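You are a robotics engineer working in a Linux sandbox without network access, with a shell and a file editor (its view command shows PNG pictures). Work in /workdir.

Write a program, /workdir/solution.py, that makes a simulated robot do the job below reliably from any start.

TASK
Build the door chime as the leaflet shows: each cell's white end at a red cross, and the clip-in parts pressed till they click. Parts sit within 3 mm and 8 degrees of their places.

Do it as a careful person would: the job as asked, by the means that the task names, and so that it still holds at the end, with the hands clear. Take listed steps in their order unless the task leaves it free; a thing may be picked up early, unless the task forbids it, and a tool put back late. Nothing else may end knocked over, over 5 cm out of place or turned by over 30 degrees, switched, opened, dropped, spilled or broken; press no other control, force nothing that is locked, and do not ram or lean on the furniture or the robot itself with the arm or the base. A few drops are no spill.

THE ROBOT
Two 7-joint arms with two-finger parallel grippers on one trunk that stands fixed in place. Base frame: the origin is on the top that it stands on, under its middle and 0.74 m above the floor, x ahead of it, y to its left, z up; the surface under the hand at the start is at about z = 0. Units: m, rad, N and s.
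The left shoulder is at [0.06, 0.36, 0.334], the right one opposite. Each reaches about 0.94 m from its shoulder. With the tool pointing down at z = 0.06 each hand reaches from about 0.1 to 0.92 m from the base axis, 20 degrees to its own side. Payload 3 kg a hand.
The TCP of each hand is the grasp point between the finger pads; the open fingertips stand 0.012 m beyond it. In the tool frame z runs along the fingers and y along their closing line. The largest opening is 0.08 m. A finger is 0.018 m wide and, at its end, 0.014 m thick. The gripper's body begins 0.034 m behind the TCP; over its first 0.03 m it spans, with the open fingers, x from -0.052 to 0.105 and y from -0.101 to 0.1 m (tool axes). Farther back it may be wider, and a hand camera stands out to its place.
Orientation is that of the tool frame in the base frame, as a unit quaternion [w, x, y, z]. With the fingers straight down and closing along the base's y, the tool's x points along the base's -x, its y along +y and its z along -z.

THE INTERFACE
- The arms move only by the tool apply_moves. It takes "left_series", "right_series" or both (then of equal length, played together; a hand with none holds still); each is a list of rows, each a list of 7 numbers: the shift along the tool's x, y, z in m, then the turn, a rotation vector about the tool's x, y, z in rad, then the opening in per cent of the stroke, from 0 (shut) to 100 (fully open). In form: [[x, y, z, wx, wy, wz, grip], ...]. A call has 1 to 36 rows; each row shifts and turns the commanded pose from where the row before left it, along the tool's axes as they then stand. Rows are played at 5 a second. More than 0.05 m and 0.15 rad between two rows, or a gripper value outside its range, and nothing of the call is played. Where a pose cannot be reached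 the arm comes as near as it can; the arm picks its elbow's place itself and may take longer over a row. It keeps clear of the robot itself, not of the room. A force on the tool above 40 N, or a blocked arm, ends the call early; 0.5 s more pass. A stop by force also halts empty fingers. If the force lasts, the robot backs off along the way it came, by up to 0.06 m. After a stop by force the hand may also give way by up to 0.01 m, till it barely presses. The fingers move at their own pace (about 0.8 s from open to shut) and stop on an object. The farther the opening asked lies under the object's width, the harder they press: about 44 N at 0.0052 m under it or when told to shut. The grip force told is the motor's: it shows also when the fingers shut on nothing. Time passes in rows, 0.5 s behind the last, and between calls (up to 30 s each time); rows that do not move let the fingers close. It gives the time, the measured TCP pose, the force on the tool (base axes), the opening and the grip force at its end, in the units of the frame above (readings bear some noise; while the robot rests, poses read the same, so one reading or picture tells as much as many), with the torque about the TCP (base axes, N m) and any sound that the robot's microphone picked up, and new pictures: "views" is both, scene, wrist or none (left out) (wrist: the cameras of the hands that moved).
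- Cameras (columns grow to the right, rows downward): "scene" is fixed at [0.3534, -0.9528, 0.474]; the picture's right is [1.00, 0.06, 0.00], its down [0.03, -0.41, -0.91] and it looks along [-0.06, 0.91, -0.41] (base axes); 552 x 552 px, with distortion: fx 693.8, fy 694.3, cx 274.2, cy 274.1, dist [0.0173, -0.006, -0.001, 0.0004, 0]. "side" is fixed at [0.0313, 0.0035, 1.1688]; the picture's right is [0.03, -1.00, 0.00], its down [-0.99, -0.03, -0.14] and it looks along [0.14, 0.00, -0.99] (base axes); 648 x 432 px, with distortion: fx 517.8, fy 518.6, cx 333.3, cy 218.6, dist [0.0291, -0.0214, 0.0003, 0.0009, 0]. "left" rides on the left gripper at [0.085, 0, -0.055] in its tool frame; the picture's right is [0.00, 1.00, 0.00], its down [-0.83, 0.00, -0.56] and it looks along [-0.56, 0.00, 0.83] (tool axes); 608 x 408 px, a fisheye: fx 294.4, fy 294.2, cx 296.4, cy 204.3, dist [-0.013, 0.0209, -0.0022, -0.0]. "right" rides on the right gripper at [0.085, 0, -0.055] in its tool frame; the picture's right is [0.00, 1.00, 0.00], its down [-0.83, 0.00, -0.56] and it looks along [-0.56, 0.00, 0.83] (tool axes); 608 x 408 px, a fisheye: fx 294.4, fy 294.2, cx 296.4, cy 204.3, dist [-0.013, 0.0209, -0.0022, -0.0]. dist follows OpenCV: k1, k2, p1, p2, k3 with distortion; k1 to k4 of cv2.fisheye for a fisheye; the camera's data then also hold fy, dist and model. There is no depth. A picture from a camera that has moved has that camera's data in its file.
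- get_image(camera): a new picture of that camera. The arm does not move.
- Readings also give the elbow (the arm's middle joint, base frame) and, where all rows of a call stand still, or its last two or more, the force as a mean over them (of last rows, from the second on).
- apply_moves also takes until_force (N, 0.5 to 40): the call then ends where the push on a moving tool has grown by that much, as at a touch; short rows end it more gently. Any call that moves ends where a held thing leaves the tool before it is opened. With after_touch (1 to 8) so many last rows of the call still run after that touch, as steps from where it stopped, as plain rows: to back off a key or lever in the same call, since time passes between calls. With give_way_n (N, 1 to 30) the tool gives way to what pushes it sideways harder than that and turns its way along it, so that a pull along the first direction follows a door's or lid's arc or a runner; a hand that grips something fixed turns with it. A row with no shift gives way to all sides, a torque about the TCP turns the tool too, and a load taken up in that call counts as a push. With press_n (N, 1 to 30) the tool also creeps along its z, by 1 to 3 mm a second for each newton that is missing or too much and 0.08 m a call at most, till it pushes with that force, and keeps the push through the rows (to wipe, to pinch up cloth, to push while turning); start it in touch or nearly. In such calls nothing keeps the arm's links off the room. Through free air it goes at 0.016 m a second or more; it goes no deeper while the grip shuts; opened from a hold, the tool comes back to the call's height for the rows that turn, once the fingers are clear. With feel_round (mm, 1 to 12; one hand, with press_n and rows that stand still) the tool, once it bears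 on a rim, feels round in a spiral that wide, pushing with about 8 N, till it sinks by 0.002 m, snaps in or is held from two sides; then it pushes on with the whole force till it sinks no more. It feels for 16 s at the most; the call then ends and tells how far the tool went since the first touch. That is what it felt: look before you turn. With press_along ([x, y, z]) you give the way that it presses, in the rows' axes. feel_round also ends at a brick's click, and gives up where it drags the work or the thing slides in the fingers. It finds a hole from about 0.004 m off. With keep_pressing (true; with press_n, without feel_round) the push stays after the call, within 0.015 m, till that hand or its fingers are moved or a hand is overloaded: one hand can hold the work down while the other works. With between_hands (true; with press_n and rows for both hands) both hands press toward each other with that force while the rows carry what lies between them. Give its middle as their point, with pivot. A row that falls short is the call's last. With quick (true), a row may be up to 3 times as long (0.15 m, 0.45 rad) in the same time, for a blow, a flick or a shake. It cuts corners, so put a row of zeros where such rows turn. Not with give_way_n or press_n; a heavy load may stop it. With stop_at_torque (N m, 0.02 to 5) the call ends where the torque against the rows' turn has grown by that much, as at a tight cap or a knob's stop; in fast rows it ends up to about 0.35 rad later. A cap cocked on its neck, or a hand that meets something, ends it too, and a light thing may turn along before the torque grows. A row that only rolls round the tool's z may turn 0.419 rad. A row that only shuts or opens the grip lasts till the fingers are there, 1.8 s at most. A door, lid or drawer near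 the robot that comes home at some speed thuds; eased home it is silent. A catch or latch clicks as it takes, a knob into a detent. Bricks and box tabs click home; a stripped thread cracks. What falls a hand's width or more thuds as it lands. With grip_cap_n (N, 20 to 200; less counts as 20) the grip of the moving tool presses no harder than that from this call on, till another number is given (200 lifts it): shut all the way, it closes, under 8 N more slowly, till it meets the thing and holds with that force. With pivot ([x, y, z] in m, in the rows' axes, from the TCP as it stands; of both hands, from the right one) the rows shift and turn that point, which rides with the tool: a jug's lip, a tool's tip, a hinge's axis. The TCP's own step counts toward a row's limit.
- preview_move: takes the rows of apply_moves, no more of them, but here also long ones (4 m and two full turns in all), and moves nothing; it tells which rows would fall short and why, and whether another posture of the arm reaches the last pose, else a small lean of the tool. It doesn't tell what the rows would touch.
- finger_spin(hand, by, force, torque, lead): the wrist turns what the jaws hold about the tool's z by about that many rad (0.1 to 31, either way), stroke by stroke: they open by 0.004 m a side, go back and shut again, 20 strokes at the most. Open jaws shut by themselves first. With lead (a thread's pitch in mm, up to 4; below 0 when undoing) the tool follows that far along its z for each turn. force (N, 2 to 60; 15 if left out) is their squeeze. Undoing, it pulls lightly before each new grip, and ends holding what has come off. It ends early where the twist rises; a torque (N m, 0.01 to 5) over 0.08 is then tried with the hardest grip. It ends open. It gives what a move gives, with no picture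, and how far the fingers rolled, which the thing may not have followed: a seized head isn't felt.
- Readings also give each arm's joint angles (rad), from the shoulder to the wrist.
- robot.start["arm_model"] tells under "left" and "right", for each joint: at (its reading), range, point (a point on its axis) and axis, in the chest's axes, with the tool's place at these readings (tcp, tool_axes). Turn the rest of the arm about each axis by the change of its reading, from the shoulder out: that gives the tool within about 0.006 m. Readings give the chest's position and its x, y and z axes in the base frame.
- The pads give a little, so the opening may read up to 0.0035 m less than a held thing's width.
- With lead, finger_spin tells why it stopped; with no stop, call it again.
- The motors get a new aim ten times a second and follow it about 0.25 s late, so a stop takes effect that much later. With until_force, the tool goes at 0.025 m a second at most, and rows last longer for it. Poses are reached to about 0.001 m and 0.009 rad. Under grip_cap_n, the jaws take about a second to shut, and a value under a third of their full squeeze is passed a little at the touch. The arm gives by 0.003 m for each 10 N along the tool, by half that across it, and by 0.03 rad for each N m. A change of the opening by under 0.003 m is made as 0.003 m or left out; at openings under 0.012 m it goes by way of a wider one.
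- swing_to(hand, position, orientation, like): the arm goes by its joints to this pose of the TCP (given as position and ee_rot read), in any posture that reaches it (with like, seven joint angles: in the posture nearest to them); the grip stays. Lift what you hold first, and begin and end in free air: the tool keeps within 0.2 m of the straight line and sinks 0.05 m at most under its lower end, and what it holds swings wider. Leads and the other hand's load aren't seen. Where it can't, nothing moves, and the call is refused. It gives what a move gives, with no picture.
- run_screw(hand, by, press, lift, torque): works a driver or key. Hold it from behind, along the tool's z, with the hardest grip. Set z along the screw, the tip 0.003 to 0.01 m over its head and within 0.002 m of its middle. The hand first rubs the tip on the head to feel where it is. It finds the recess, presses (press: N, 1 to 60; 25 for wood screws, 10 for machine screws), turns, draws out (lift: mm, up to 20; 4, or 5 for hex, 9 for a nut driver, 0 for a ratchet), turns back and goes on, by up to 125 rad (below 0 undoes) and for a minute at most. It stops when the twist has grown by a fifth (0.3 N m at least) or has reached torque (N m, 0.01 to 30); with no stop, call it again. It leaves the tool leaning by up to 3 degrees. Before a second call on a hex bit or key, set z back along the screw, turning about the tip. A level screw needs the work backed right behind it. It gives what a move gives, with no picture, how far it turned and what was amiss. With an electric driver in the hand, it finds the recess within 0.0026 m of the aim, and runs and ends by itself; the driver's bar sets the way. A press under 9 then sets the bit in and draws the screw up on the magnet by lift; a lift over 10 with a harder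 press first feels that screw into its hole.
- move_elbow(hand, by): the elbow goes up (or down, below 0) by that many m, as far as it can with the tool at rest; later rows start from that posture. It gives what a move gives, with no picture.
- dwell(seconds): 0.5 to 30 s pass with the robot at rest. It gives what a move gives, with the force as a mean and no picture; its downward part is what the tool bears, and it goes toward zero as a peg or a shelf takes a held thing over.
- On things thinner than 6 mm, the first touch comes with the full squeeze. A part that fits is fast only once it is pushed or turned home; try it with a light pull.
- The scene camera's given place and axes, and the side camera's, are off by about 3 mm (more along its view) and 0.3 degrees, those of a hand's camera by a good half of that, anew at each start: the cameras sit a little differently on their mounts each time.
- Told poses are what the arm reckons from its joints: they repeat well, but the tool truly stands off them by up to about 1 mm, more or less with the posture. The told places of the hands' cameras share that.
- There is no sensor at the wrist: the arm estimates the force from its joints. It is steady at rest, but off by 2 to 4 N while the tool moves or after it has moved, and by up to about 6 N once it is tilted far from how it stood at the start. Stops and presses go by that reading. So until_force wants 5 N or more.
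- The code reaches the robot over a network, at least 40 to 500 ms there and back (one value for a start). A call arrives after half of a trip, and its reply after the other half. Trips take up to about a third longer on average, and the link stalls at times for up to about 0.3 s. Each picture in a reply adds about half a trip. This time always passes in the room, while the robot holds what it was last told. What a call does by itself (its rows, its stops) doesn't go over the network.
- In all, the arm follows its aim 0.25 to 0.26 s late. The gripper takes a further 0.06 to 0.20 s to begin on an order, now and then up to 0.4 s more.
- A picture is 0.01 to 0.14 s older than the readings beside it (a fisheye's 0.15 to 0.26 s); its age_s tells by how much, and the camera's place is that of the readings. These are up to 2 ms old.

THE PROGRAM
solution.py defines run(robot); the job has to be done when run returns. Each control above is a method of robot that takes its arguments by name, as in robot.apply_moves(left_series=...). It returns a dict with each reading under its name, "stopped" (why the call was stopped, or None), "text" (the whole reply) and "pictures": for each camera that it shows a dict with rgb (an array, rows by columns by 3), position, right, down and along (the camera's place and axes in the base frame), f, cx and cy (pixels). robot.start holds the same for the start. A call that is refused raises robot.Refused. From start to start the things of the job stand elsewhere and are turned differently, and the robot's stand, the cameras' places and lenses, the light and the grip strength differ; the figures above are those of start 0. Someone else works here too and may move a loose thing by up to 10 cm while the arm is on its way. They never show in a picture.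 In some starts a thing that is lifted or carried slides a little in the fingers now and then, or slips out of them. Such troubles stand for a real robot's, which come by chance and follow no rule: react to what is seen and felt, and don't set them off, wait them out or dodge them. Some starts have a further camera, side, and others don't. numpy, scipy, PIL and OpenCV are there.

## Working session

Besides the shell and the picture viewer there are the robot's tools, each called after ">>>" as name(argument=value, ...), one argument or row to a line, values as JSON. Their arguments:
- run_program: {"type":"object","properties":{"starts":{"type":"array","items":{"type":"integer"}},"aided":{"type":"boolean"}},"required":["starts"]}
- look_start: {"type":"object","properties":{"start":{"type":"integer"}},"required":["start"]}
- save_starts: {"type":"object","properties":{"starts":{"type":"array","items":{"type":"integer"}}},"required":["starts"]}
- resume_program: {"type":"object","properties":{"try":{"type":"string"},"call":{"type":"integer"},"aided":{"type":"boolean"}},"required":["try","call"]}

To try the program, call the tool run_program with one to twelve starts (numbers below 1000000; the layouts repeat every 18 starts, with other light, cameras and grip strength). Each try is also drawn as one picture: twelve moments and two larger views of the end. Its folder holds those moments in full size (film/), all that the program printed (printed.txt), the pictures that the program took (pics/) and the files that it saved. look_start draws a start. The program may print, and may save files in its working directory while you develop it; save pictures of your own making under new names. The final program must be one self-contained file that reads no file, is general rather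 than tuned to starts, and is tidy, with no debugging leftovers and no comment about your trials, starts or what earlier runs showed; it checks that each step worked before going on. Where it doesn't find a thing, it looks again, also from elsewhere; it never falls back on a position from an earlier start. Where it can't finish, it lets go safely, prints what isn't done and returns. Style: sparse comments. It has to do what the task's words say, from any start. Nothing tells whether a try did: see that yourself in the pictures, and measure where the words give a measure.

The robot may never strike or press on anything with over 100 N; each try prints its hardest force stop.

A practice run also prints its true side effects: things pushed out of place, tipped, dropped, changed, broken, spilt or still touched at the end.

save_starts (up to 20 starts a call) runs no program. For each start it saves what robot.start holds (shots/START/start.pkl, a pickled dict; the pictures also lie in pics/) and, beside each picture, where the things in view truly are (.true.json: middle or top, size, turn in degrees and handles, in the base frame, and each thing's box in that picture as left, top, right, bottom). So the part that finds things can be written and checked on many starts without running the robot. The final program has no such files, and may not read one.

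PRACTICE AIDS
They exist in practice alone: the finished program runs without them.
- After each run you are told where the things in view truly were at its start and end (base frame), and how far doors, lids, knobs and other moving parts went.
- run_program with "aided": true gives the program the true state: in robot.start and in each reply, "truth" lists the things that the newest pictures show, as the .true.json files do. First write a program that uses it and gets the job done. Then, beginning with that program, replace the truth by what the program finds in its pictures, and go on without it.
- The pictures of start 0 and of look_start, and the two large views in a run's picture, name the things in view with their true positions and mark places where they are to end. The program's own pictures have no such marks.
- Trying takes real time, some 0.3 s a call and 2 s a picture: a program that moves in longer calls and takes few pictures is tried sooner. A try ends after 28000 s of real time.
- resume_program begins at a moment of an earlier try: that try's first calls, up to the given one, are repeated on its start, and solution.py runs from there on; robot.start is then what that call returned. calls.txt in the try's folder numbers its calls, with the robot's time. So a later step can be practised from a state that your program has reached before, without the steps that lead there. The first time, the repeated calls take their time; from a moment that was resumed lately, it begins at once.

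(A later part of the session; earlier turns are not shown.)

```bash
cd /workdir && cat src/i_plan.py src/j_work.py
```

```text
# ---------------------------------------------------------------- planning a part's way to its place

RISE = 0.05
YAWS = np.arange(0, 360, 30) * DEG


class Move:
    """One pick and one put: the arm, its grip, and the part's pose afterwards (seat: that pose on the plate)."""

    def __init__(self, arm, grip, pose, seat=None):
        self.arm, self.grip, self.pose, self.seat = arm, grip, pose, seat


class Planner:
    """Finds moves for a part. shunned: (arm, tool pose) pairs that are not to be used."""

    def __init__(self, bench, part, shunned=()):
        self.bench, self.part, self.kind, self.shunned = bench, part, part.kind, shunned
        self.rooms = {arm: bench.room(arm, part, parked=True) for arm in bench.arms}
        self.reached, self.planned, self.last_moves = {}, {}, []
        self.spots = bench.spots(self.rooms[bench.arms[0]], part.centre)

    def reaches(self, arm, tool, opening, margin=1.5 * MM):
        room, hand = self.rooms[arm], hand_boxes(opening)
        key = (arm.side, tool.round(4).tobytes(), opening)
        if hand.carried(tool[None]).gaps(room.detail).min() < margin:
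            return False
        if any(arm is other and np.dot(gap(tool, pose), (1, 0.05)) < 0.01 for other, pose in self.shunned):
            return False
        if len(self.reached) > 1500:
            raise Trouble(f"no way found for the {self.kind.name}")
        if key not in self.reached:
            self.reached[key] = len(entries(room, tool, RISE, hand)) > 0
        return self.reached[key]

    def seatings(self, place):
        """The ways to hold the part in its seat; where the hand has no room for that, it goes in a little tipped."""
        plate = self.bench.plate
        for tips in ((0,), (6, -6, 9, -9)):
            moves = [Move(arm, grip, plate @ seat, seat) for tip in tips for grip in seat_grips(self.kind)
                     for arm in self.bench.arms_for(plate[:3, 3])
                     for seat in [place @ twin @ frame(axes=rot(tip * DEG * EX)) for twin in self.kind.twins]
                     if self.reaches(arm, shifted(plate @ seat @ grip.pose, self.kind.let_go * EZ), grip.width + 4 * MM, 0.5 * MM)]
            if moves:
                return moves
        raise Trouble(f"no hand gets to the place of the {self.kind.name}")

    def first_move(self, pose, spare):
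        """spare: how many moves may come before the seating."""
        key = (pose.round(4).tobytes(), spare)
        if key not in self.planned:
            last = (move for move in self.last_moves if pose[2, 2] > 0.95 and self.reaches(move.arm, pose @ move.grip.pose, move.grip.opening))
            ups = [up for up in sorted(AXES, key=lambda up: turns_needed(self.kind, tuple(up))) if turns_needed(self.kind, tuple(up)) < spare]
            staged = (move for up in ups for move in self.stagings(pose, up) if self.first_move(move.pose, spare - 1))
            self.planned[key] = next(itertools.chain(last, staged), None)
        return self.planned[key]

    def stagings(self, pose, new_up):
        """Moves to a free spot on the table that leave the part with that axis up."""
        picks = ((arm, grip) for grip in table_grips(self.kind, up_axis(pose), new_up) for arm in self.bench.arms_for(pose[:3, 3])
                 if self.reaches(arm, pose @ grip.pose, grip.opening))
        for arm, grip in itertools.islice(picks, 3):
            for target in self.puts(arm, pose @ grip.pose, grip.shut, grip.opening, new_up):
                yield Move(arm, grip, target)

    def puts(self, arm, tool, hold, opening, up):
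        """Poses on the table at which the arm can put the part down; hold: the tool's pose in the part's frame."""
        for spot in self.spots:
            for target in sorted([self.kind.resting(up, yaw, spot) for yaw in YAWS], key=lambda target: gap(tool, target @ hold)[1]):
                if self.reaches(arm, target @ hold, opening, 8 * MM):
                    yield target

    def toward(self, place):
        """The first of the fewest moves that stand the part up and bring it to that place on the plate."""
        self.last_moves = self.seatings(place)
        least = turns_needed(self.kind, tuple(up_axis(self.part.pose)))
        for spare in range(least, min(least + 3, 5)):
            move = self.first_move(self.part.pose, spare)
            if move:
                return move
        raise Trouble(f"no way to take the {self.kind.name} where it lies")

    def aside(self):
        """A move that only takes the part out of the way, or None."""
        return next(self.stagings(self.part.pose, up_axis(self.part.pose)), None)


# ---------------------------------------------------------------- looking about

CLOSE = ((0.16, 0), (0.2, 25), (0.2, -20), (0.28, 0), (0.3, 30), (0.42, 20))
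WIDE = ((0.3, 25), (0.3, 0), (0.42, 20), (0.45, 0))
OVERVIEW = ((0.57, 0.47, 0.46, 10), (0.28, 0.47, 0.41, 34), (0.28, 0.15, 0.41, 34), (0.57, 0.15, 0.46, 10))
NEARLY_STILL = (3 * MM, 3 * MM, 0.7 * MM, 0.002, 0.002, 0.02)


def aimed(point, distance, lean, yaw):
    """The tool's pose at which its camera looks at a point from that distance."""
    axes = yawed(yaw, rot(lean * DEG * EY) @ DOWN)
    return frame(point - axes @ (CAMERA[:3, 3] + distance * CAMERA[:3, 2]), axes)


def heading(tool):
    return np.arctan2(-tool[0, 1], tool[1, 1])


def levelled(kind, pose, like):
    """The pose, lying as flat and as high as the other one."""
    up = up_axis(like)
    axes = Rotation.align_vectors([like[:3, :3] @ up], [pose[:3, :3] @ up])[0].as_matrix() @ pose[:3, :3]
    return frame(np.r_[apply(pose, kind.centre)[:2], apply(like, kind.centre)[2]] - axes @ kind.centre, axes)


class Scout(Bench):
    """Takes the cameras about and keeps the bench up to date."""

    def park(self, arm):
        if not arm.parked():
            arm.swing_clear(self.room(arm), [arm.parking])

    def go(self, arm, goal, rise=0.0):
        self.park(self.other(arm))
        return arm.travel(self.room(arm), goal, rise)

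    def look(self, point, stances=CLOSE, unlike=(), arms=None):
        """A view of a point from one of the stances (distance, lean), from another side than the given views."""
        hand = hand_boxes(0.08)
        for (distance, lean), arm in itertools.product(stances, arms or self.arms_for(point)):
            room, away = self.room(arm, parked=True), point - arm.chain.base[:3, 3]
            handy = np.arctan2(away[1], away[0]) if arm.parked() else heading(arm.pose)
            for turn in np.radians([0, 30, -30, 60, -60, 90, -90, 135, -135, 180]):
                tool = aimed(point, distance, lean, handy + turn)
                if (all(gap(tool, view.tool)[1] > 1.0 for view in unlike) and room.tool_gaps(tool[None], hand)[0] > 0.02
                        and entries(room, tool, 0.0, hand)):
                    arm.opening = 0.08
                    return self.go(arm, tool)
        raise Trouble("no camera can be brought there")

    def overview(self, arm, shift):
        """Views of this arm's half of the table from high up."""
        views, side = [], np.sign(arm.chain.base[1, 3])
        for x, y, distance, lean in OVERVIEW:
            with contextlib.suppress(Trouble):
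                views.append(self.go(arm, aimed(np.array([x, side * y, 0]) + shift, distance, lean, 0)))
        return views

    def survey(self):
        for arm in self.arms:
            arm.draw_back()
        taken = {arm: [] for arm in self.arms[::-1]}
        for shift in ((0, 0, 0), (-0.04, 0.12, 0), (-0.04, -0.12, 0)):
            for arm in taken:
                taken[arm] += self.overview(arm, shift)
            views = sum(taken.values(), [])
            self.plate, self.leaflet = (find_plate(views), find_leaflet(views)) if views else (None, None)
            if self.plate is not None and self.leaflet is not None:
                break
        else:
            raise Trouble("the back plate or the leaflet is not to be seen")
        for arm in self.arms:
            self.tune(arm)
            for view in taken[arm]:
                view.mount = arm.mount
        leaflet = find_leaflet(views)
        self.leaflet = self.leaflet if leaflet is None else leaflet
        self.chart_table(views)

    def tune(self, arm):
        """Finds how the camera really sits on this hand."""
        views = []
        for _ in range(3):
            with contextlib.suppress(Trouble):
                views.append(self.look(self.plate[:3, 3], ((0.2, 0), (0.24, 15), (0.28, 0), (0.3, 30)), views, [arm]))
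        if len(views) > 1:
            arm.mount, self.plate = calibrate(views, self.plate, self.scene()[1:])

    def follow_plate(self, view, without=None):
        """The plate lies loose on its mat, so it is measured anew."""
        for reaches, sigma in (((5, 3, 2), NEARLY_STILL), ((24, 12, 6, 3, 2), ON_TABLE)):
            pose, quality = fit([view], PLATE, self.plate, self.scene(without)[1:], sigma, reaches)
            note('plate', step_between(self.plate, pose), quality)
            if quality > 0.45:
                self.plate = frame(pose[:3, 3], yawed(np.arctan2(pose[1, 0], pose[0, 0])))
                return
        raise Trouble("the back plate is not where it was")

    def search(self, kind, near):
        """Looks for a part: round where it was last seen, then at unknown small things, then all over the table."""
        ring = [near + 0.13 * np.array([np.cos(angle), np.sin(angle), 0]) for angle in YAWS[::4]]
        looks = [(near, WIDE), (near, CLOSE)] + [(place, WIDE) for place in ring]
        looks += [(boxes.centres[0] * [1, 1, 0], CLOSE) for boxes in self.clutter if boxes.halves.max() < 0.06 and self.clearances(boxes.centres)[0] > 0]
        looks += [(self.plate[:3, 3] + (x, y, 0), WIDE) for y in (0, 0.28, 0.52, -0.28, -0.52) for x in (-0.13, 0.08, 0.3)]
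        views = []
        for place, stances in looks:
            with contextlib.suppress(Trouble):
                views.append(self.look(place, stances, views[-1:] if stances is CLOSE else ()))
                self.notice(views[-1:])
                self.notice_bars(views[-1:])
            if kind not in self.missing():
                return
        raise Trouble(f"no {kind.name} is to be seen")

    def locate(self, view, part):
        """Measures a part that lies about where it was seen last; tells whether it is there."""
        kind = part.kind
        if kind in BARS:
            chart = Chart(part.pose @ frame(2 * kind.centre), 0.125, 0.25 * MM)
            pose, quality = find_bar([view], kind, chart, np.arange(-3, 3.1, 0.25), self.scene(part), np.abs(chart.offsets[..., 1]) < 0.016)
            found = quality > 0.3
        else:
            pose, quality = fit([view], kind.shape, part.pose, self.scene(part), part.sigma, (8, 4, 2))
            found = quality > 0.5
        note('locate', step_between(part.pose, pose), quality)
        if found:
            part.pose = pose if part.sigma is ASKEW else levelled(kind, pose, part.pose)
        return found

    def inspect(self, part):
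        """Makes sure how a part lies, or forgets it."""
        views, place = [], part.centre
        while len(views) < 3 and not part.checked and part in self.loose:
            views.append(self.look(place, CLOSE[1:] if part.kind in BARS else CLOSE, views))
            if part.kind in BARS:
                part.checked = self.locate(views[-1], part)
                continue
            self.notice(views[-1:])
            sighting = self.recognise(views, part.kind.paint, place, part) if part in self.loose else None
            note('inspect', part.kind.name, sighting and (sighting.kind.name, up_axis(sighting.pose), sighting.quality, sighting.match, sighting.lead, sighting.sigma is ASKEW))
            if sighting:
                part.kind, part.pose, part.sigma = sighting.kind, sighting.pose, sighting.sigma
                part.checked = len(views) == 3 or (sighting.lead > 0.04 and len(views) > (sighting.sigma is ASKEW))
        if part.checked:
            self.clutter = [boxes for boxes in self.clutter if boxes.distances(part.centre[None]).min() > 0]
        else:
            self.loose = [other for other in self.loose if other is not part]
            self.last_seen[part.kind] = place
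            raise Trouble(f"the {part.kind.name} is not where it was")


# ---------------------------------------------------------------- the work

IN_FINGERS = (2 * MM, 0.5 * MM, 3 * MM, 0.004, 0.1, 0.004)
IN_SEAT = (1 * MM, 1 * MM, 5 * MM, 0.1, 0.1, 0.03)
PUSHES = (15, 24, 33)


class Builder(Scout):
    """Picks, puts and presses."""

    def pick(self, arm, part, grip):
        arm.opening, planned = grip.opening, part.pose
        self.last_aim = (arm, planned @ grip.pose)
        view = self.go(arm, planned @ grip.pose, RISE)
        part.checked = False
        if not self.locate(view, part) or np.dot(gap(planned, part.pose), (1, 0.04)) > 8 * MM:
            raise Trouble(f"the {part.kind.name} is not where it was")
        goal = part.pose @ grip.pose
        arm.lower(goal)
        miss = (inverse(arm.pose) @ goal)[:3, 3]
        note('at part', miss)
        if np.linalg.norm(miss) > 2.5 * MM:
            raise Trouble(f"the fingers met something on their way to the {part.kind.name}")
        self.loose.remove(part)
        arm.held, part.in_hand = part, frame(miss * [1, 0, 1]) @ inverse(grip.shut)
        view = arm.rise(RISE, 0.0, look=part.kind in BARS)
        note('width', arm.width - grip.width)
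        if not -4 * MM < arm.width - grip.width < 1.5 * MM:
            raise Trouble(f"the fingers did not get the {part.kind.name}")
        if view:
            self.check_bar(arm, view)

    def check_bar(self, arm, view):
        """The opening can't tell so thin a thing from nothing, so its edge has to show."""
        part = arm.held
        chart = Chart(view.tool @ part.in_hand @ frame(2 * part.kind.centre), 0.125, 0.25 * MM)
        pose, score = find_bar([view], part.kind, chart, [0], [], np.abs(chart.offsets[..., 1]) < 0.008)
        note('bar in hand', step_between(part.in_hand, inverse(view.tool) @ pose), score)
        if score < 0.1:
            raise Trouble(f"the fingers did not get the {part.kind.name}")

    def check_hold(self, arm, view):
        """Measures how the part sits in the fingers, where it may have slid."""
        part, fits = arm.held, []
        if part.kind in BARS:
            return
        for slide, reaches in ((0, (6, 3, 2)), (0, (18, 9, 4, 2)), (5 * MM, (18, 9, 4, 2)), (10 * MM, (18, 9, 4, 2))):
            start = shifted(view.tool @ part.in_hand, -slide * EZ)
            fits.append(fit([view], part.kind.shape, start, self.scene(part), IN_FINGERS, reaches, view.tool[:3, :3]))
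            note('hold', step_between(part.in_hand, inverse(view.tool) @ fits[-1][0]), fits[-1][1])
            if fits[-1][1] > 0.7:
                break
        pose, quality = max(fits, key=lambda option: option[1] + 0.08 * (option is fits[0]))
        if quality < 0.35:
            raise Trouble(f"the {part.kind.name} does not sit in the fingers as it should")
        part.in_hand = inverse(view.tool) @ pose

    def let_go(self, arm, opening, look=False):
        part, arm.held = arm.held, None
        part.pose = arm.pose @ part.in_hand
        self.loose.append(part)
        return arm.rise(RISE, opening, look)

    def carry(self, arm, pose):
        """Brings the held part over a pose, and gives the view there."""
        goal = pose @ inverse(arm.held.in_hand)
        self.last_aim = (arm, goal)
        view = self.go(arm, goal, RISE)
        self.check_hold(arm, view)
        return view

    def goal_for(self, arm, pose, clearance=0.0):
        """The tool's pose that gives the held part that pose, if the hand has room there."""
        goal = pose @ inverse(arm.held.in_hand)
        if self.room(arm).tool_gaps(shifted(goal, clearance * EZ)[None], arm.boxes()[0])[0] < -1.5 * MM:
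            raise Trouble(f"the {arm.held.kind.name} has slid too far in the fingers")
        return goal

    def put(self, arm, pose, opening):
        part = arm.held
        self.carry(arm, pose)
        goal = self.goal_for(arm, pose)
        arm.lower(goal)
        note('put', step_between(goal, arm.pose))
        if arm.pose[2, 3] - goal[2, 3] > 3.5 * MM:
            raise Trouble(f"the {part.kind.name} met something on its way down")
        self.let_go(arm, opening)
        part.pose, part.sigma, part.checked = levelled(part.kind, part.pose, pose), ON_TABLE, True

    def push(self, arm, home, forces):
        """Pushes down ever harder till it clicks, unless the tool stays too high for that; home: its pose once all is in."""
        for force in forces:
            clicked = arm.lower(shifted(home, -force / 2500 * EZ), force, force / 2500 + 9 * MM)
            note('push', force, step_between(home, arm.pose), clicked)
            if clicked or arm.pose[2, 3] - home[2, 3] > 5 * MM:
                return clicked
        return False

    def insert(self, arm, move):
        """Takes the held part down into its seat; tells whether it clicked."""
        part = arm.held
        view = self.carry(arm, shifted(move.pose, part.kind.let_go * EZ))
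        for offset in ((0, 0, 0), (0, 0, 0), (1, 1, 0), (-1, -1, 0), (1, -1, 0), (-1, 1, 0)):
            self.follow_plate(view)
            pose = self.plate @ frame(np.array(offset) * MM) @ move.seat
            home = self.goal_for(arm, pose, part.kind.let_go)
            if part.kind.let_go:
                arm.lower(shifted(home, part.kind.let_go * EZ), 7, 6 * MM)
                note('bar down', step_between(home, arm.pose))
                clicked = False
            else:
                clicked = self.push(arm, home, PUSHES[:1] if move.seat[2, 2] < 0.999 else PUSHES)
            if clicked or arm.pose[2, 3] - home[2, 3] < max(5 * MM, part.kind.let_go + 1.5 * MM):
                return clicked
            view = arm.rise(0.02, look=True)
            self.check_hold(arm, view)
        raise Trouble(f"the {part.kind.name} does not go into its place")

    def press(self, kind, seat):
        """Presses a part home with shut fingers; tells whether it clicked and how high it then stands."""
        tools = [seat @ frame((kind.top + FINGERTIP) * EZ, yawed(yaw, DOWN)) for yaw in YAWS[::3]]
        options = [(arm, tool) for arm in self.arms_for(self.plate[:3, 3]) for tool in sorted(tools, key=lambda tool: gap(arm.pose, self.plate @ tool)[1])]
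        for arm, tool in options:
            room, touch = self.room(arm, parked=True), shifted(self.plate @ tool, 3 * MM * EZ)
            if room.tool_gaps(touch[None], hand_boxes(0.0))[0] > 0.5 * MM and entries(room, touch, 0.03, hand_boxes(0.0)):
                arm.opening = 0.0
                self.go(arm, touch, 0.03)
                clicked = self.push(arm, self.plate @ tool, PUSHES)
                height = arm.pose[2, 3] - (self.plate @ tool)[2, 3]
                return clicked, height, arm.rise(RISE + 0.02, look=True)
        raise Trouble(f"no hand gets to the top of the {kind.name}")

    def sits(self, view, kind, seat):
        """Whether the view shows the part in its seat."""
        if kind in BARS:
            return True
        pose = self.plate @ seat
        others = [thing for thing in self.scene() if not (thing[0] is kind.shape and np.allclose(thing[1], pose))]
        found, quality = fit([view], kind.shape, pose, others, IN_SEAT, (8, 4, 2), pose[:3, :3])
        note('sits', step_between(pose, found), quality)
        shift, turn = gap(pose, found)
        return quality > 0.4 and shift < 2.5 * MM and turn < 6 * DEG

    def seat(self, arm, move, place):
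        part = arm.held
        clicked = self.insert(arm, move)
        view = self.let_go(arm, move.grip.width + 4 * MM, look=True)
        seat = min((place @ twin for twin in part.kind.twins), key=lambda seat: gap(seat, move.seat)[1])
        self.loose.remove(part)
        self.seated.append((part.kind, seat))
        try:
            self.follow_plate(view)
            if not (clicked and self.sits(view, part.kind, seat)):
                clicked, height, view = self.press(part.kind, seat)
                self.follow_plate(view)
                if not self.sits(view, part.kind, seat) or (not clicked and height > 2.5 * MM):
                    raise Trouble(f"the {part.kind.name} is not home")
        except Trouble:
            self.seated.pop()
            self.loose.append(part)
            part.sigma = ASKEW
            raise

    def set_down(self, arm):
        """Puts what the hand holds on the table; if that can't be done well, as gently as it can."""
        part, opening = arm.held, min(arm.width + 0.012, 0.08)
        now = arm.pose @ part.in_hand
        places = Planner(self, part).puts(arm, arm.pose, inverse(part.in_hand), opening, up_axis(now))
        for pose in itertools.chain([part.pose] * (part.sigma is ON_TABLE), itertools.islice(places, 0, 30, 12)):
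            with contextlib.suppress(Trouble):
                return self.put(arm, pose, opening)
            if not self.still_holds(arm):
                return None
            arm.rise(arm.headroom(self.room(arm), RISE))
        spot = self.spots(self.room(arm), now[:3, 3])[0]
        with contextlib.suppress(Trouble):
            low = arm.boxes()[1].carried(arm.pose[None]).lowest().min()
            self.go(arm, shifted(arm.pose, (spot - now[:3, 3]) * [1, 1, 0] + (3 * MM - low) * EZ), RISE)
        arm.lower(shifted(arm.pose, -arm.boxes()[1].carried(arm.pose[None]).lowest().min() * EZ))
        return self.let_go(arm, opening)

    def still_holds(self, arm):
        if arm.held and arm.width < (0.1 if arm.held.kind in BARS else 5) * MM:
            self.last_seen[arm.held.kind], arm.held = arm.pose[:3, 3] * [1, 1, 0], None
        return arm.held is not None

    def free_hands(self):
        """After a trouble: gets each hand off whatever it touches, and empties it."""
        for arm in self.arms:
            if not arm.parked() or arm.held:
                arm.play([arm.pose])
                self.still_holds(arm)
                if arm.pose[2, 3] < 0.09:
                    arm.rise(RISE)
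                if self.still_holds(arm):
                    part = arm.held
                    self.set_down(arm)
                    part.checked = False

    def make_room(self, part):
        """Takes a part that lies close by out of the way."""
        for other in sorted(self.loose, key=lambda other: other.distance(part.centre)):
            if other is not part and other.kind not in BARS and other.distance(part.centre) < 0.1:
                self.inspect(other)
                planner = Planner(self, other)
                planner.spots = [spot for spot in planner.spots if np.linalg.norm(spot - part.centre) > 0.16]
                move = planner.aside()
                if move:
                    self.pick(move.arm, other, move.grip)
                    return self.put(move.arm, move.pose, move.grip.opening)
        raise Trouble(f"no way to take the {part.kind.name} where it lies")

    def advance(self, kind, place, shunned):
        """Makes one move toward a step of the leaflet; tells whether the step is done."""
        if not any(part.kind is kind for part in self.loose) or (kind in self.missing() and kind in self.last_seen):
            self.search(kind, self.last_seen.pop(kind, self.plate[:3, 3]))
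        part = min((part for part in self.loose if part.kind is kind),
                   key=lambda part: (part.setbacks // 3, not part.checked, min(arm.strain(part.centre) + 0.3 * arm.parked() for arm in self.arms)))
        part.setbacks += 1
        self.inspect(part)
        if part.kind is not kind:
            return False
        for avoided in [shunned, ()][not shunned:]:
            with contextlib.suppress(Trouble):
                move = Planner(self, part, avoided).toward(place)
                break
        else:
            self.make_room(part)
            return False
        note('move', kind.name, move.arm.side, part.centre, up_axis(part.pose), '->', move.pose[:3, 3], up_axis(move.pose), move.seat is not None)
        self.pick(move.arm, part, move.grip)
        if move.seat is None:
            self.put(move.arm, move.pose, move.grip.opening)
        else:
            self.seat(move.arm, move, place)
        part.setbacks -= 1
        return move.seat is not None

    def install(self, kind, place):
        shunned, troubles = [], 0
        for _ in range(24):
            self.last_aim = None
            try:
                if self.advance(kind, place, shunned):
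                    return
            except Trouble as trouble:
                print(f"{trouble}; trying again")
                troubles += 1
                if troubles > 8:
                    raise
                shunned += [self.last_aim] if self.last_aim else []
                with contextlib.suppress(Trouble):
                    self.free_hands()
                    if self.last_aim and kind not in self.missing():
                        self.notice([self.look(self.last_aim[1][:3, 3] * [1, 1, 0], WIDE)], anything=True)
        raise Trouble(f"the {kind.name} does not get to its place")

    def withdraw(self):
        with contextlib.suppress(Trouble):
            self.free_hands()
        for arm in self.arms:
            with contextlib.suppress(Trouble):
                self.park(arm)


def run(robot):
    builder = Builder(robot)
    try:
        builder.survey()
        for kind, place in STEPS:
            builder.install(kind, place)
        print("The door chime is built.")
    except Trouble as trouble:
        left = ", ".join(kind.name for kind, _ in STEPS[len(builder.seated):])
        print(f"Stopped, as {trouble}. Not fitted: {left}.")
    builder.withdraw()
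```

```bash
cd /workdir && cat exp/common.py plan_test.py dev.py truth.py fake0.py; ls runs runs/011 | head -60; cat shots/0/pics/000_scene.true.json | head -c 3000
```

```text
import pickle, time
np.set_printoptions(precision=2, suppress=True, linewidth=170)
KN = {'bar mount': MOUNT, 'striker coil': COIL, 'terminal block': TERMINAL, 'chime cell': CELL, 'cell strap': STRAP, 'short resonator': SHORT_RESONATOR, 'long resonator': LONG_RESONATOR, 'long tone bar': LONG_BAR, 'short tone bar': SHORT_BAR}
_count = [0]; _t0 = time.time()
_snap = Arm.view
def snap(self, reply):
    view = _snap(self, reply)
    with open('v%03d.pkl' % _count[0], 'wb') as f:
        pickle.dump(dict(image=view.image.clip(0, 255).astype(np.uint8), focal=view.focal, centre=view.centre, dist=view.dist, tool=view.tool, mount=view.mount, width=self.width, side=self.side,
                         held=self.held and (self.held.kind.name, self.held.in_hand), plate=B[0].plate, loose=[(p.kind.name, p.pose) for p in B[0].loose], seated=[(k.name, s) for k, s in B[0].seated], leaflet=B[0].leaflet), f)
    print('   [v%03d] clock %.1f real %.0f' % (_count[0], reply['clock'], time.time() - _t0)); _count[0] += 1
    return view
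Arm.view = snap
B = [None]
_take = Arm.take
def take(self, reply):
    self.last = reply
    return _take(self, reply)
Arm.take = take
def say(arm, what=''):
    r = arm.last
    extra = {k: v for k, v in r.items() if not k.startswith(('left', 'right', 'chest', 'text', 'pictures', 'arm_model', 'truth'))}
    print('  ', what, 'p', arm.pose[:3, 3] * 1e3, 'F', arm.force, 'w %.1f' % (arm.width * 1e3), extra)

def from_truth(bench, T):
    for t in T:
        c = np.array(t['centre'])
        if 'leaflet' in t['name']:
            R = yawed(t['yaw'] * DEG); bench.leaflet = frame(np.r_[c[:2], 0] - R @ [0, .0965, 0], R)
        elif 'back plate' in t['name']:
            bench.plate = frame(np.r_[c[:2], PLATE_TOP], yawed(t['yaw'] * DEG))
        elif t['name'] in KN:
            k = KN[t['name']]
            floor = TRAY_FLOOR if k is CELL else RACK_FLOOR if 'bar' in k.name.split()[-1] else 0
            yaw = t['yaw'] + (90 if k is CELL else 0)
            p = Part(k, k.resting(k.rests[0], yaw * DEG, c, floor))
            bench.loose.append(p)
            if floor:
                bounds = [((-.045, -.02, 0), (.045, .02, .01))] if k is CELL else [((x - .009, -.027, 0), (x + .009, .027, .013)) for x in (.05, -.05)]
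                bench.holders.append(Boxes.around(bounds, frame(np.r_[c[:2], 0], yawed(yaw * DEG))))
    P = table_chart().points[::10, ::10]; bench.clutter = []
    bench.free = P[(np.linalg.norm(P - bench.plate[:3, 3], axis=-1) < 0.62) & (P[..., 0] > 0.1) & (P[..., 0] < bench.plate[0, 3] + 0.4)]
from dev import *
import pickle,time,sys
from truth import things
src=open('exp/common.py').read(); exec(src[src.index('KN ='):src.index('_count =')]); exec(src[src.index('def from_truth'):])
OFF={MOUNT:180,COIL:0,TERMINAL:0,SHORT_RESONATOR:270,LONG_RESONATOR:270}
def make(s):
    class R: start=pickle.load(open(f'shots/{s}/start.pkl','rb'))
    T=things(s)
    if not any('back plate' in t['name'] for t in T):
        bar=[t for t in T if t['name']=='long tone bar'][0]['centre']; T.append(dict(name='chime back plate',centre=[bar[0]-.105,bar[1]-.285,0],yaw=-90))
    b=Builder(R); from_truth(b,T)
    for p,t in zip(b.loose,[t for t in T if t['name'] in KN]):
        p.doubt=.003
        if p.kind in OFF:
            q=p.kind.resting(p.kind.rests[0],0,t['centre']); y=np.arctan2(q[1,2],q[0,2])
            p.pose=p.kind.resting(p.kind.rests[0],(t['yaw']+OFF[p.kind])*DEG-y,t['centre'])
    return b
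if __name__=='__main__':
  for s in map(int,sys.argv[1:]):
    b=make(s); out=[]; t=time.time()
    for kind,place in STEPS:
        ps=[p for p in b.loose if p.kind is kind]
        if not ps: out.append('?'); continue
        part=ps[0]; o=''
        while True:
            try: m=Planner(b,part,place).move()
            except Trouble: o+='X(%s %s)'%(kind.name,part.centre); b.loose.remove(part); break
            o+=m.arm.side[0]; part.pose=m.pose
            if m.seat is not None: b.loose.remove(part); b.seated.append((kind,m.seat)); break
        out.append(o)
    print(s,' '.join(out),round(time.time()-t))
import glob,os,pickle,sys
_g={}
def load_src(parts='abcdefghijkl'):
    code=''.join(open(f).read() for f in sorted(glob.glob('/workdir/src/*.py')) if os.path.basename(f)[0] in parts)
    open('/tmp/S.py','w').write(code)
    sys.path.insert(0,'/tmp'); sys.dont_write_bytecode=True
    import S; return S
S=load_src()
globals().update({k:v for k,v in vars(S).items() if not k.startswith('__')})
def pic(f):
    d=pickle.load(open(f,'rb')); return list(d['pictures'].values())[0]
def save(f,im): cv2.imwrite(f,np.ascontiguousarray(np.clip(im,0,255).astype(np.uint8)[...,::-1]))
def draw(view,items,k=3,centre=None,size=(200,150),gamma=0.8,raw=False):
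    """items: (outline,pose)"""
    if centre is None: x0,y0,size=0,0,view.image.shape[1::-1]
    else: x0,y0=int(centre[0]-size[0]/2),int(centre[1]-size[1]/2)
    M=np.array([[k,0,-x0*k+(k-1)/2],[0,k,-y0*k+(k-1)/2]],float)
    im=cv2.warpAffine(view.image,M,(int(size[0]*k),int(size[1]*k)),flags=cv2.INTER_CUBIC)
    im=(255*(np.clip(im,0,255)/255)**gamma).astype(np.uint8)
    for o,pose in items:
        p=view.project(apply(pose,o.points))@M[:,:2].T+M[:,2]
        ok=np.ones(len(p),bool) if raw else (np.abs(o.misfit(pose))<1)&(o.strength>0.2)
        for q,g in zip(p,ok): cv2.circle(im,(int(q[0]*16),int(q[1]*16)),14,(0,255,255) if g else (255,0,255),-1,cv2.LINE_AA,4)
    return im
def grid(ims,n):
    ims=list(ims)
    while len(ims)%n: ims.append(ims[0]*0)
    return np.vstack([np.hstack(ims[i:i+n]) for i in range(0,len(ims),n)])
np.set_printoptions(precision=2,suppress=True,linewidth=160)
def loadv(f):
    d=pickle.load(open(f,'rb')); v=View.__new__(View); v.image=d['image'].astype(np.float32)
    for k in ('focal','centre','dist','tool','mount'): setattr(v,k,d[k])
    v.hand=hand_shape(d['width']); v.d=d; return v
import json,glob
def things(s):
    out={}
    for f in glob.glob(f'shots/{s}/pics/*.true.json'):
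        for t in json.load(open(f))['things']:
            out[(t['name'],tuple(t['centre']))]=t
    return sorted(out.values(),key=lambda t:t['name'])
if __name__=='__main__':
    from collections import defaultdict
    D=defaultdict(list)
    for s in range(18):
        for t in things(s): D[t['name']].append((s,t))
    for n,l in D.items():
        print(n,set(tuple(t['size']) for s,t in l),set((t['tilt'],tuple(t['foot_top_z'])) for s,t in l), len(l))
        print('   ',' '.join(f"{s}:({t['centre'][0]:.2f},{t['centre'][1]:.2f},{t['yaw']:.0f})" for s,t in l))
import pickle,numpy as np
from scipy.spatial.transform import Rotation
def make(S,s):
    class R:
        class Refused(Exception): pass
        def __init__(r):
            r.start=pickle.load(open(f'/workdir/shots/{s}/start.pkl','rb')); r.st=dict(r.start); r.c={k:S.Chain(k,r.start['arm_model'][k]) for k in ('left','right')}
            r.q={k:r.c[k].angles(r.start[k+'_joint angles']) for k in r.c}
        def rep(r,k):
            T=r.c[k].links(r.q[k])[7]; r.st[k+'_position']=T[:3,3]; r.st[k+'_ee_rot']=np.roll(Rotation.from_matrix(T[:3,:3]).as_quat(),1); r.st[k+'_joint angles']=r.c[k].readings(r.q[k]); return r.st
        def apply_moves(r,**kw):
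            k='left' if 'left_series' in kw else 'right'; T=r.c[k].links(r.q[k])[7]
            for row in kw[k+'_series']:
                T=T@S.frame(row[:3],S.rot(row[3:6])); r.q[k]=r.c[k].follow(r.q[k][None],T)[0]
            r.st['clock']+=.8+.2*len(kw[k+'_series']); print('   rows',k,len(kw[k+'_series'])); return r.rep(k)
        def swing_to(r,hand,like,**kw):
            q=r.c[hand].angles(like); r.st['clock']+=1.2+1.35*np.abs(q-r.q[hand]).max(); r.q[hand]=q; print('   swing',hand); return r.rep(hand)
    return R()
if __name__=='__main__':
    import os,sys,solution as S
    os.chdir('/tmp'); S.run(make(S,int(sys.argv[1])))
runs:
002_start10
003_start3
005_start3
006_start3
007_start3
008_start3
009_start3
010_start3
011_start0
011_start1
011_start10
011_start13
011_start15
011_start16
011_start2
011_start4
011_start5
011_start6
011_start7
011_start9
{"time_s": 0.0, "things": [{"name": "long tone bar", "centre": [0.35, 0.305, 0.019], "size": [0.2, 0.003, 0.026], "yaw": -90.0, "tilt": 0, "foot_top_z": [0.006, 0.032], "box": [313, 203, 316, 251]}, {"name": "short tone bar", "centre": [0.4, 0.305, 0.019], "size": [0.17, 0.003, 0.026], "yaw": -90.0, "tilt": 0, "foot_top_z": [0.006, 0.032], "box": [340, 205, 343, 249]}, {"name": "chime cell", "centre": [0.372, -0.197, 0.017], "size": [0.026, 0.026, 0.05], "yaw": 180.0, "tilt": 90, "foot_top_z": [0.002, 0.031], "box": [316, 346, 338, 382]}, {"name": "chime cell", "centre": [0.372, -0.283, 0.017], "size": [0.026, 0.026, 0.05], "yaw": 180.0, "tilt": 90, "foot_top_z": [0.002, 0.031], "box": [316, 382, 339, 424]}, {"name": "bar mount", "centre": [0.381, 0.185, 0.008], "size": [0.016, 0.018, 0.023], "yaw": 45.0, "tilt": 90, "foot_top_z": [0.0, 0.016], "box": [324, 248, 340, 262]}, {"name": "bar mount", "centre": [0.293, 0.22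, 0.008], "size": [0.016, 0.018, 0.023], "yaw": -30.0, "tilt": 90, "foot_top_z": [0.0, 0.016], "box": [275, 239, 291, 253]}, {"name": "bar mount", "centre": [0.207, 0.31, 0.008], "size": [0.016, 0.018, 0.023], "yaw": -2.0, "tilt": 90, "foot_top_z": [0.0, 0.016], "box": [234, 222, 248, 233]}, {"name": "bar mount", "centre": [0.232, 0.41, 0.008], "size": [0.016, 0.018, 0.023], "yaw": 13.0, "tilt": 90, "foot_top_z": [0.0, 0.016], "box": [252, 207, 264, 217]}, {"name": "long resonator", "centre": [0.43, 0.043, 0.01], "size": [0.084, 0.02, 0.034], "yaw": -103.0, "tilt": 90, "foot_top_z": [0.0, 0.02], "box": [348, 272, 379, 307]}, {"name": "short resonator", "centre": [0.113, 0.238, 0.01], "size": [0.062, 0.02, 0.034], "yaw": -137.0, "tilt": 90, "foot_top_z": [0.0, 0.02], "box": [167, 228, 205, 251]}, {"name": "striker coil", "centre": [0.44, -0.204, 0.012], "size": [0.024, 0.084, 0.033], "yaw": 7.0, "tilt": 90, "foot_top_z": [0.0, 0.024], "box": [364, 352, 401, 394]}, {"name": "striker coil", "centre": [0.249, -0.404, 0.012], "size": [0.024, 0.084, 0.033], "yaw": 33.0, "tilt": 90, "foot_top_z": [0.0, 0.024], "box": [177, 444, 230, 507]}, {"name": "terminal block", "centre": [0.148, -0.245, 0.007], "size": [0.014, 0.048, 0.022], "yaw": -36.0, "tilt": 90, "foot_top_z": [0.0, 0.014], "box": [122, 369, 163, 401]}, {"name": "cell strap", "centre": [0.235, -0.233, 0.006], "size": [0.018, 0.064, 0.012], "yaw": 124.0, "tilt": 0, "foot_top_z": [0.0, 0.012], "box": [188, 368, 242, 398]}, {"name": "door chime leaflet", "centre": [0.591, 0.02, 0.133], "size": [0.42, 0.193, 0.265], "yaw": -92.0, "tilt": 0, "foot_top_z": [0.0, 0.265], "box": [399, 103, 555, 382]}]}ls: cannot access 'runs/011': No such file or directory
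```

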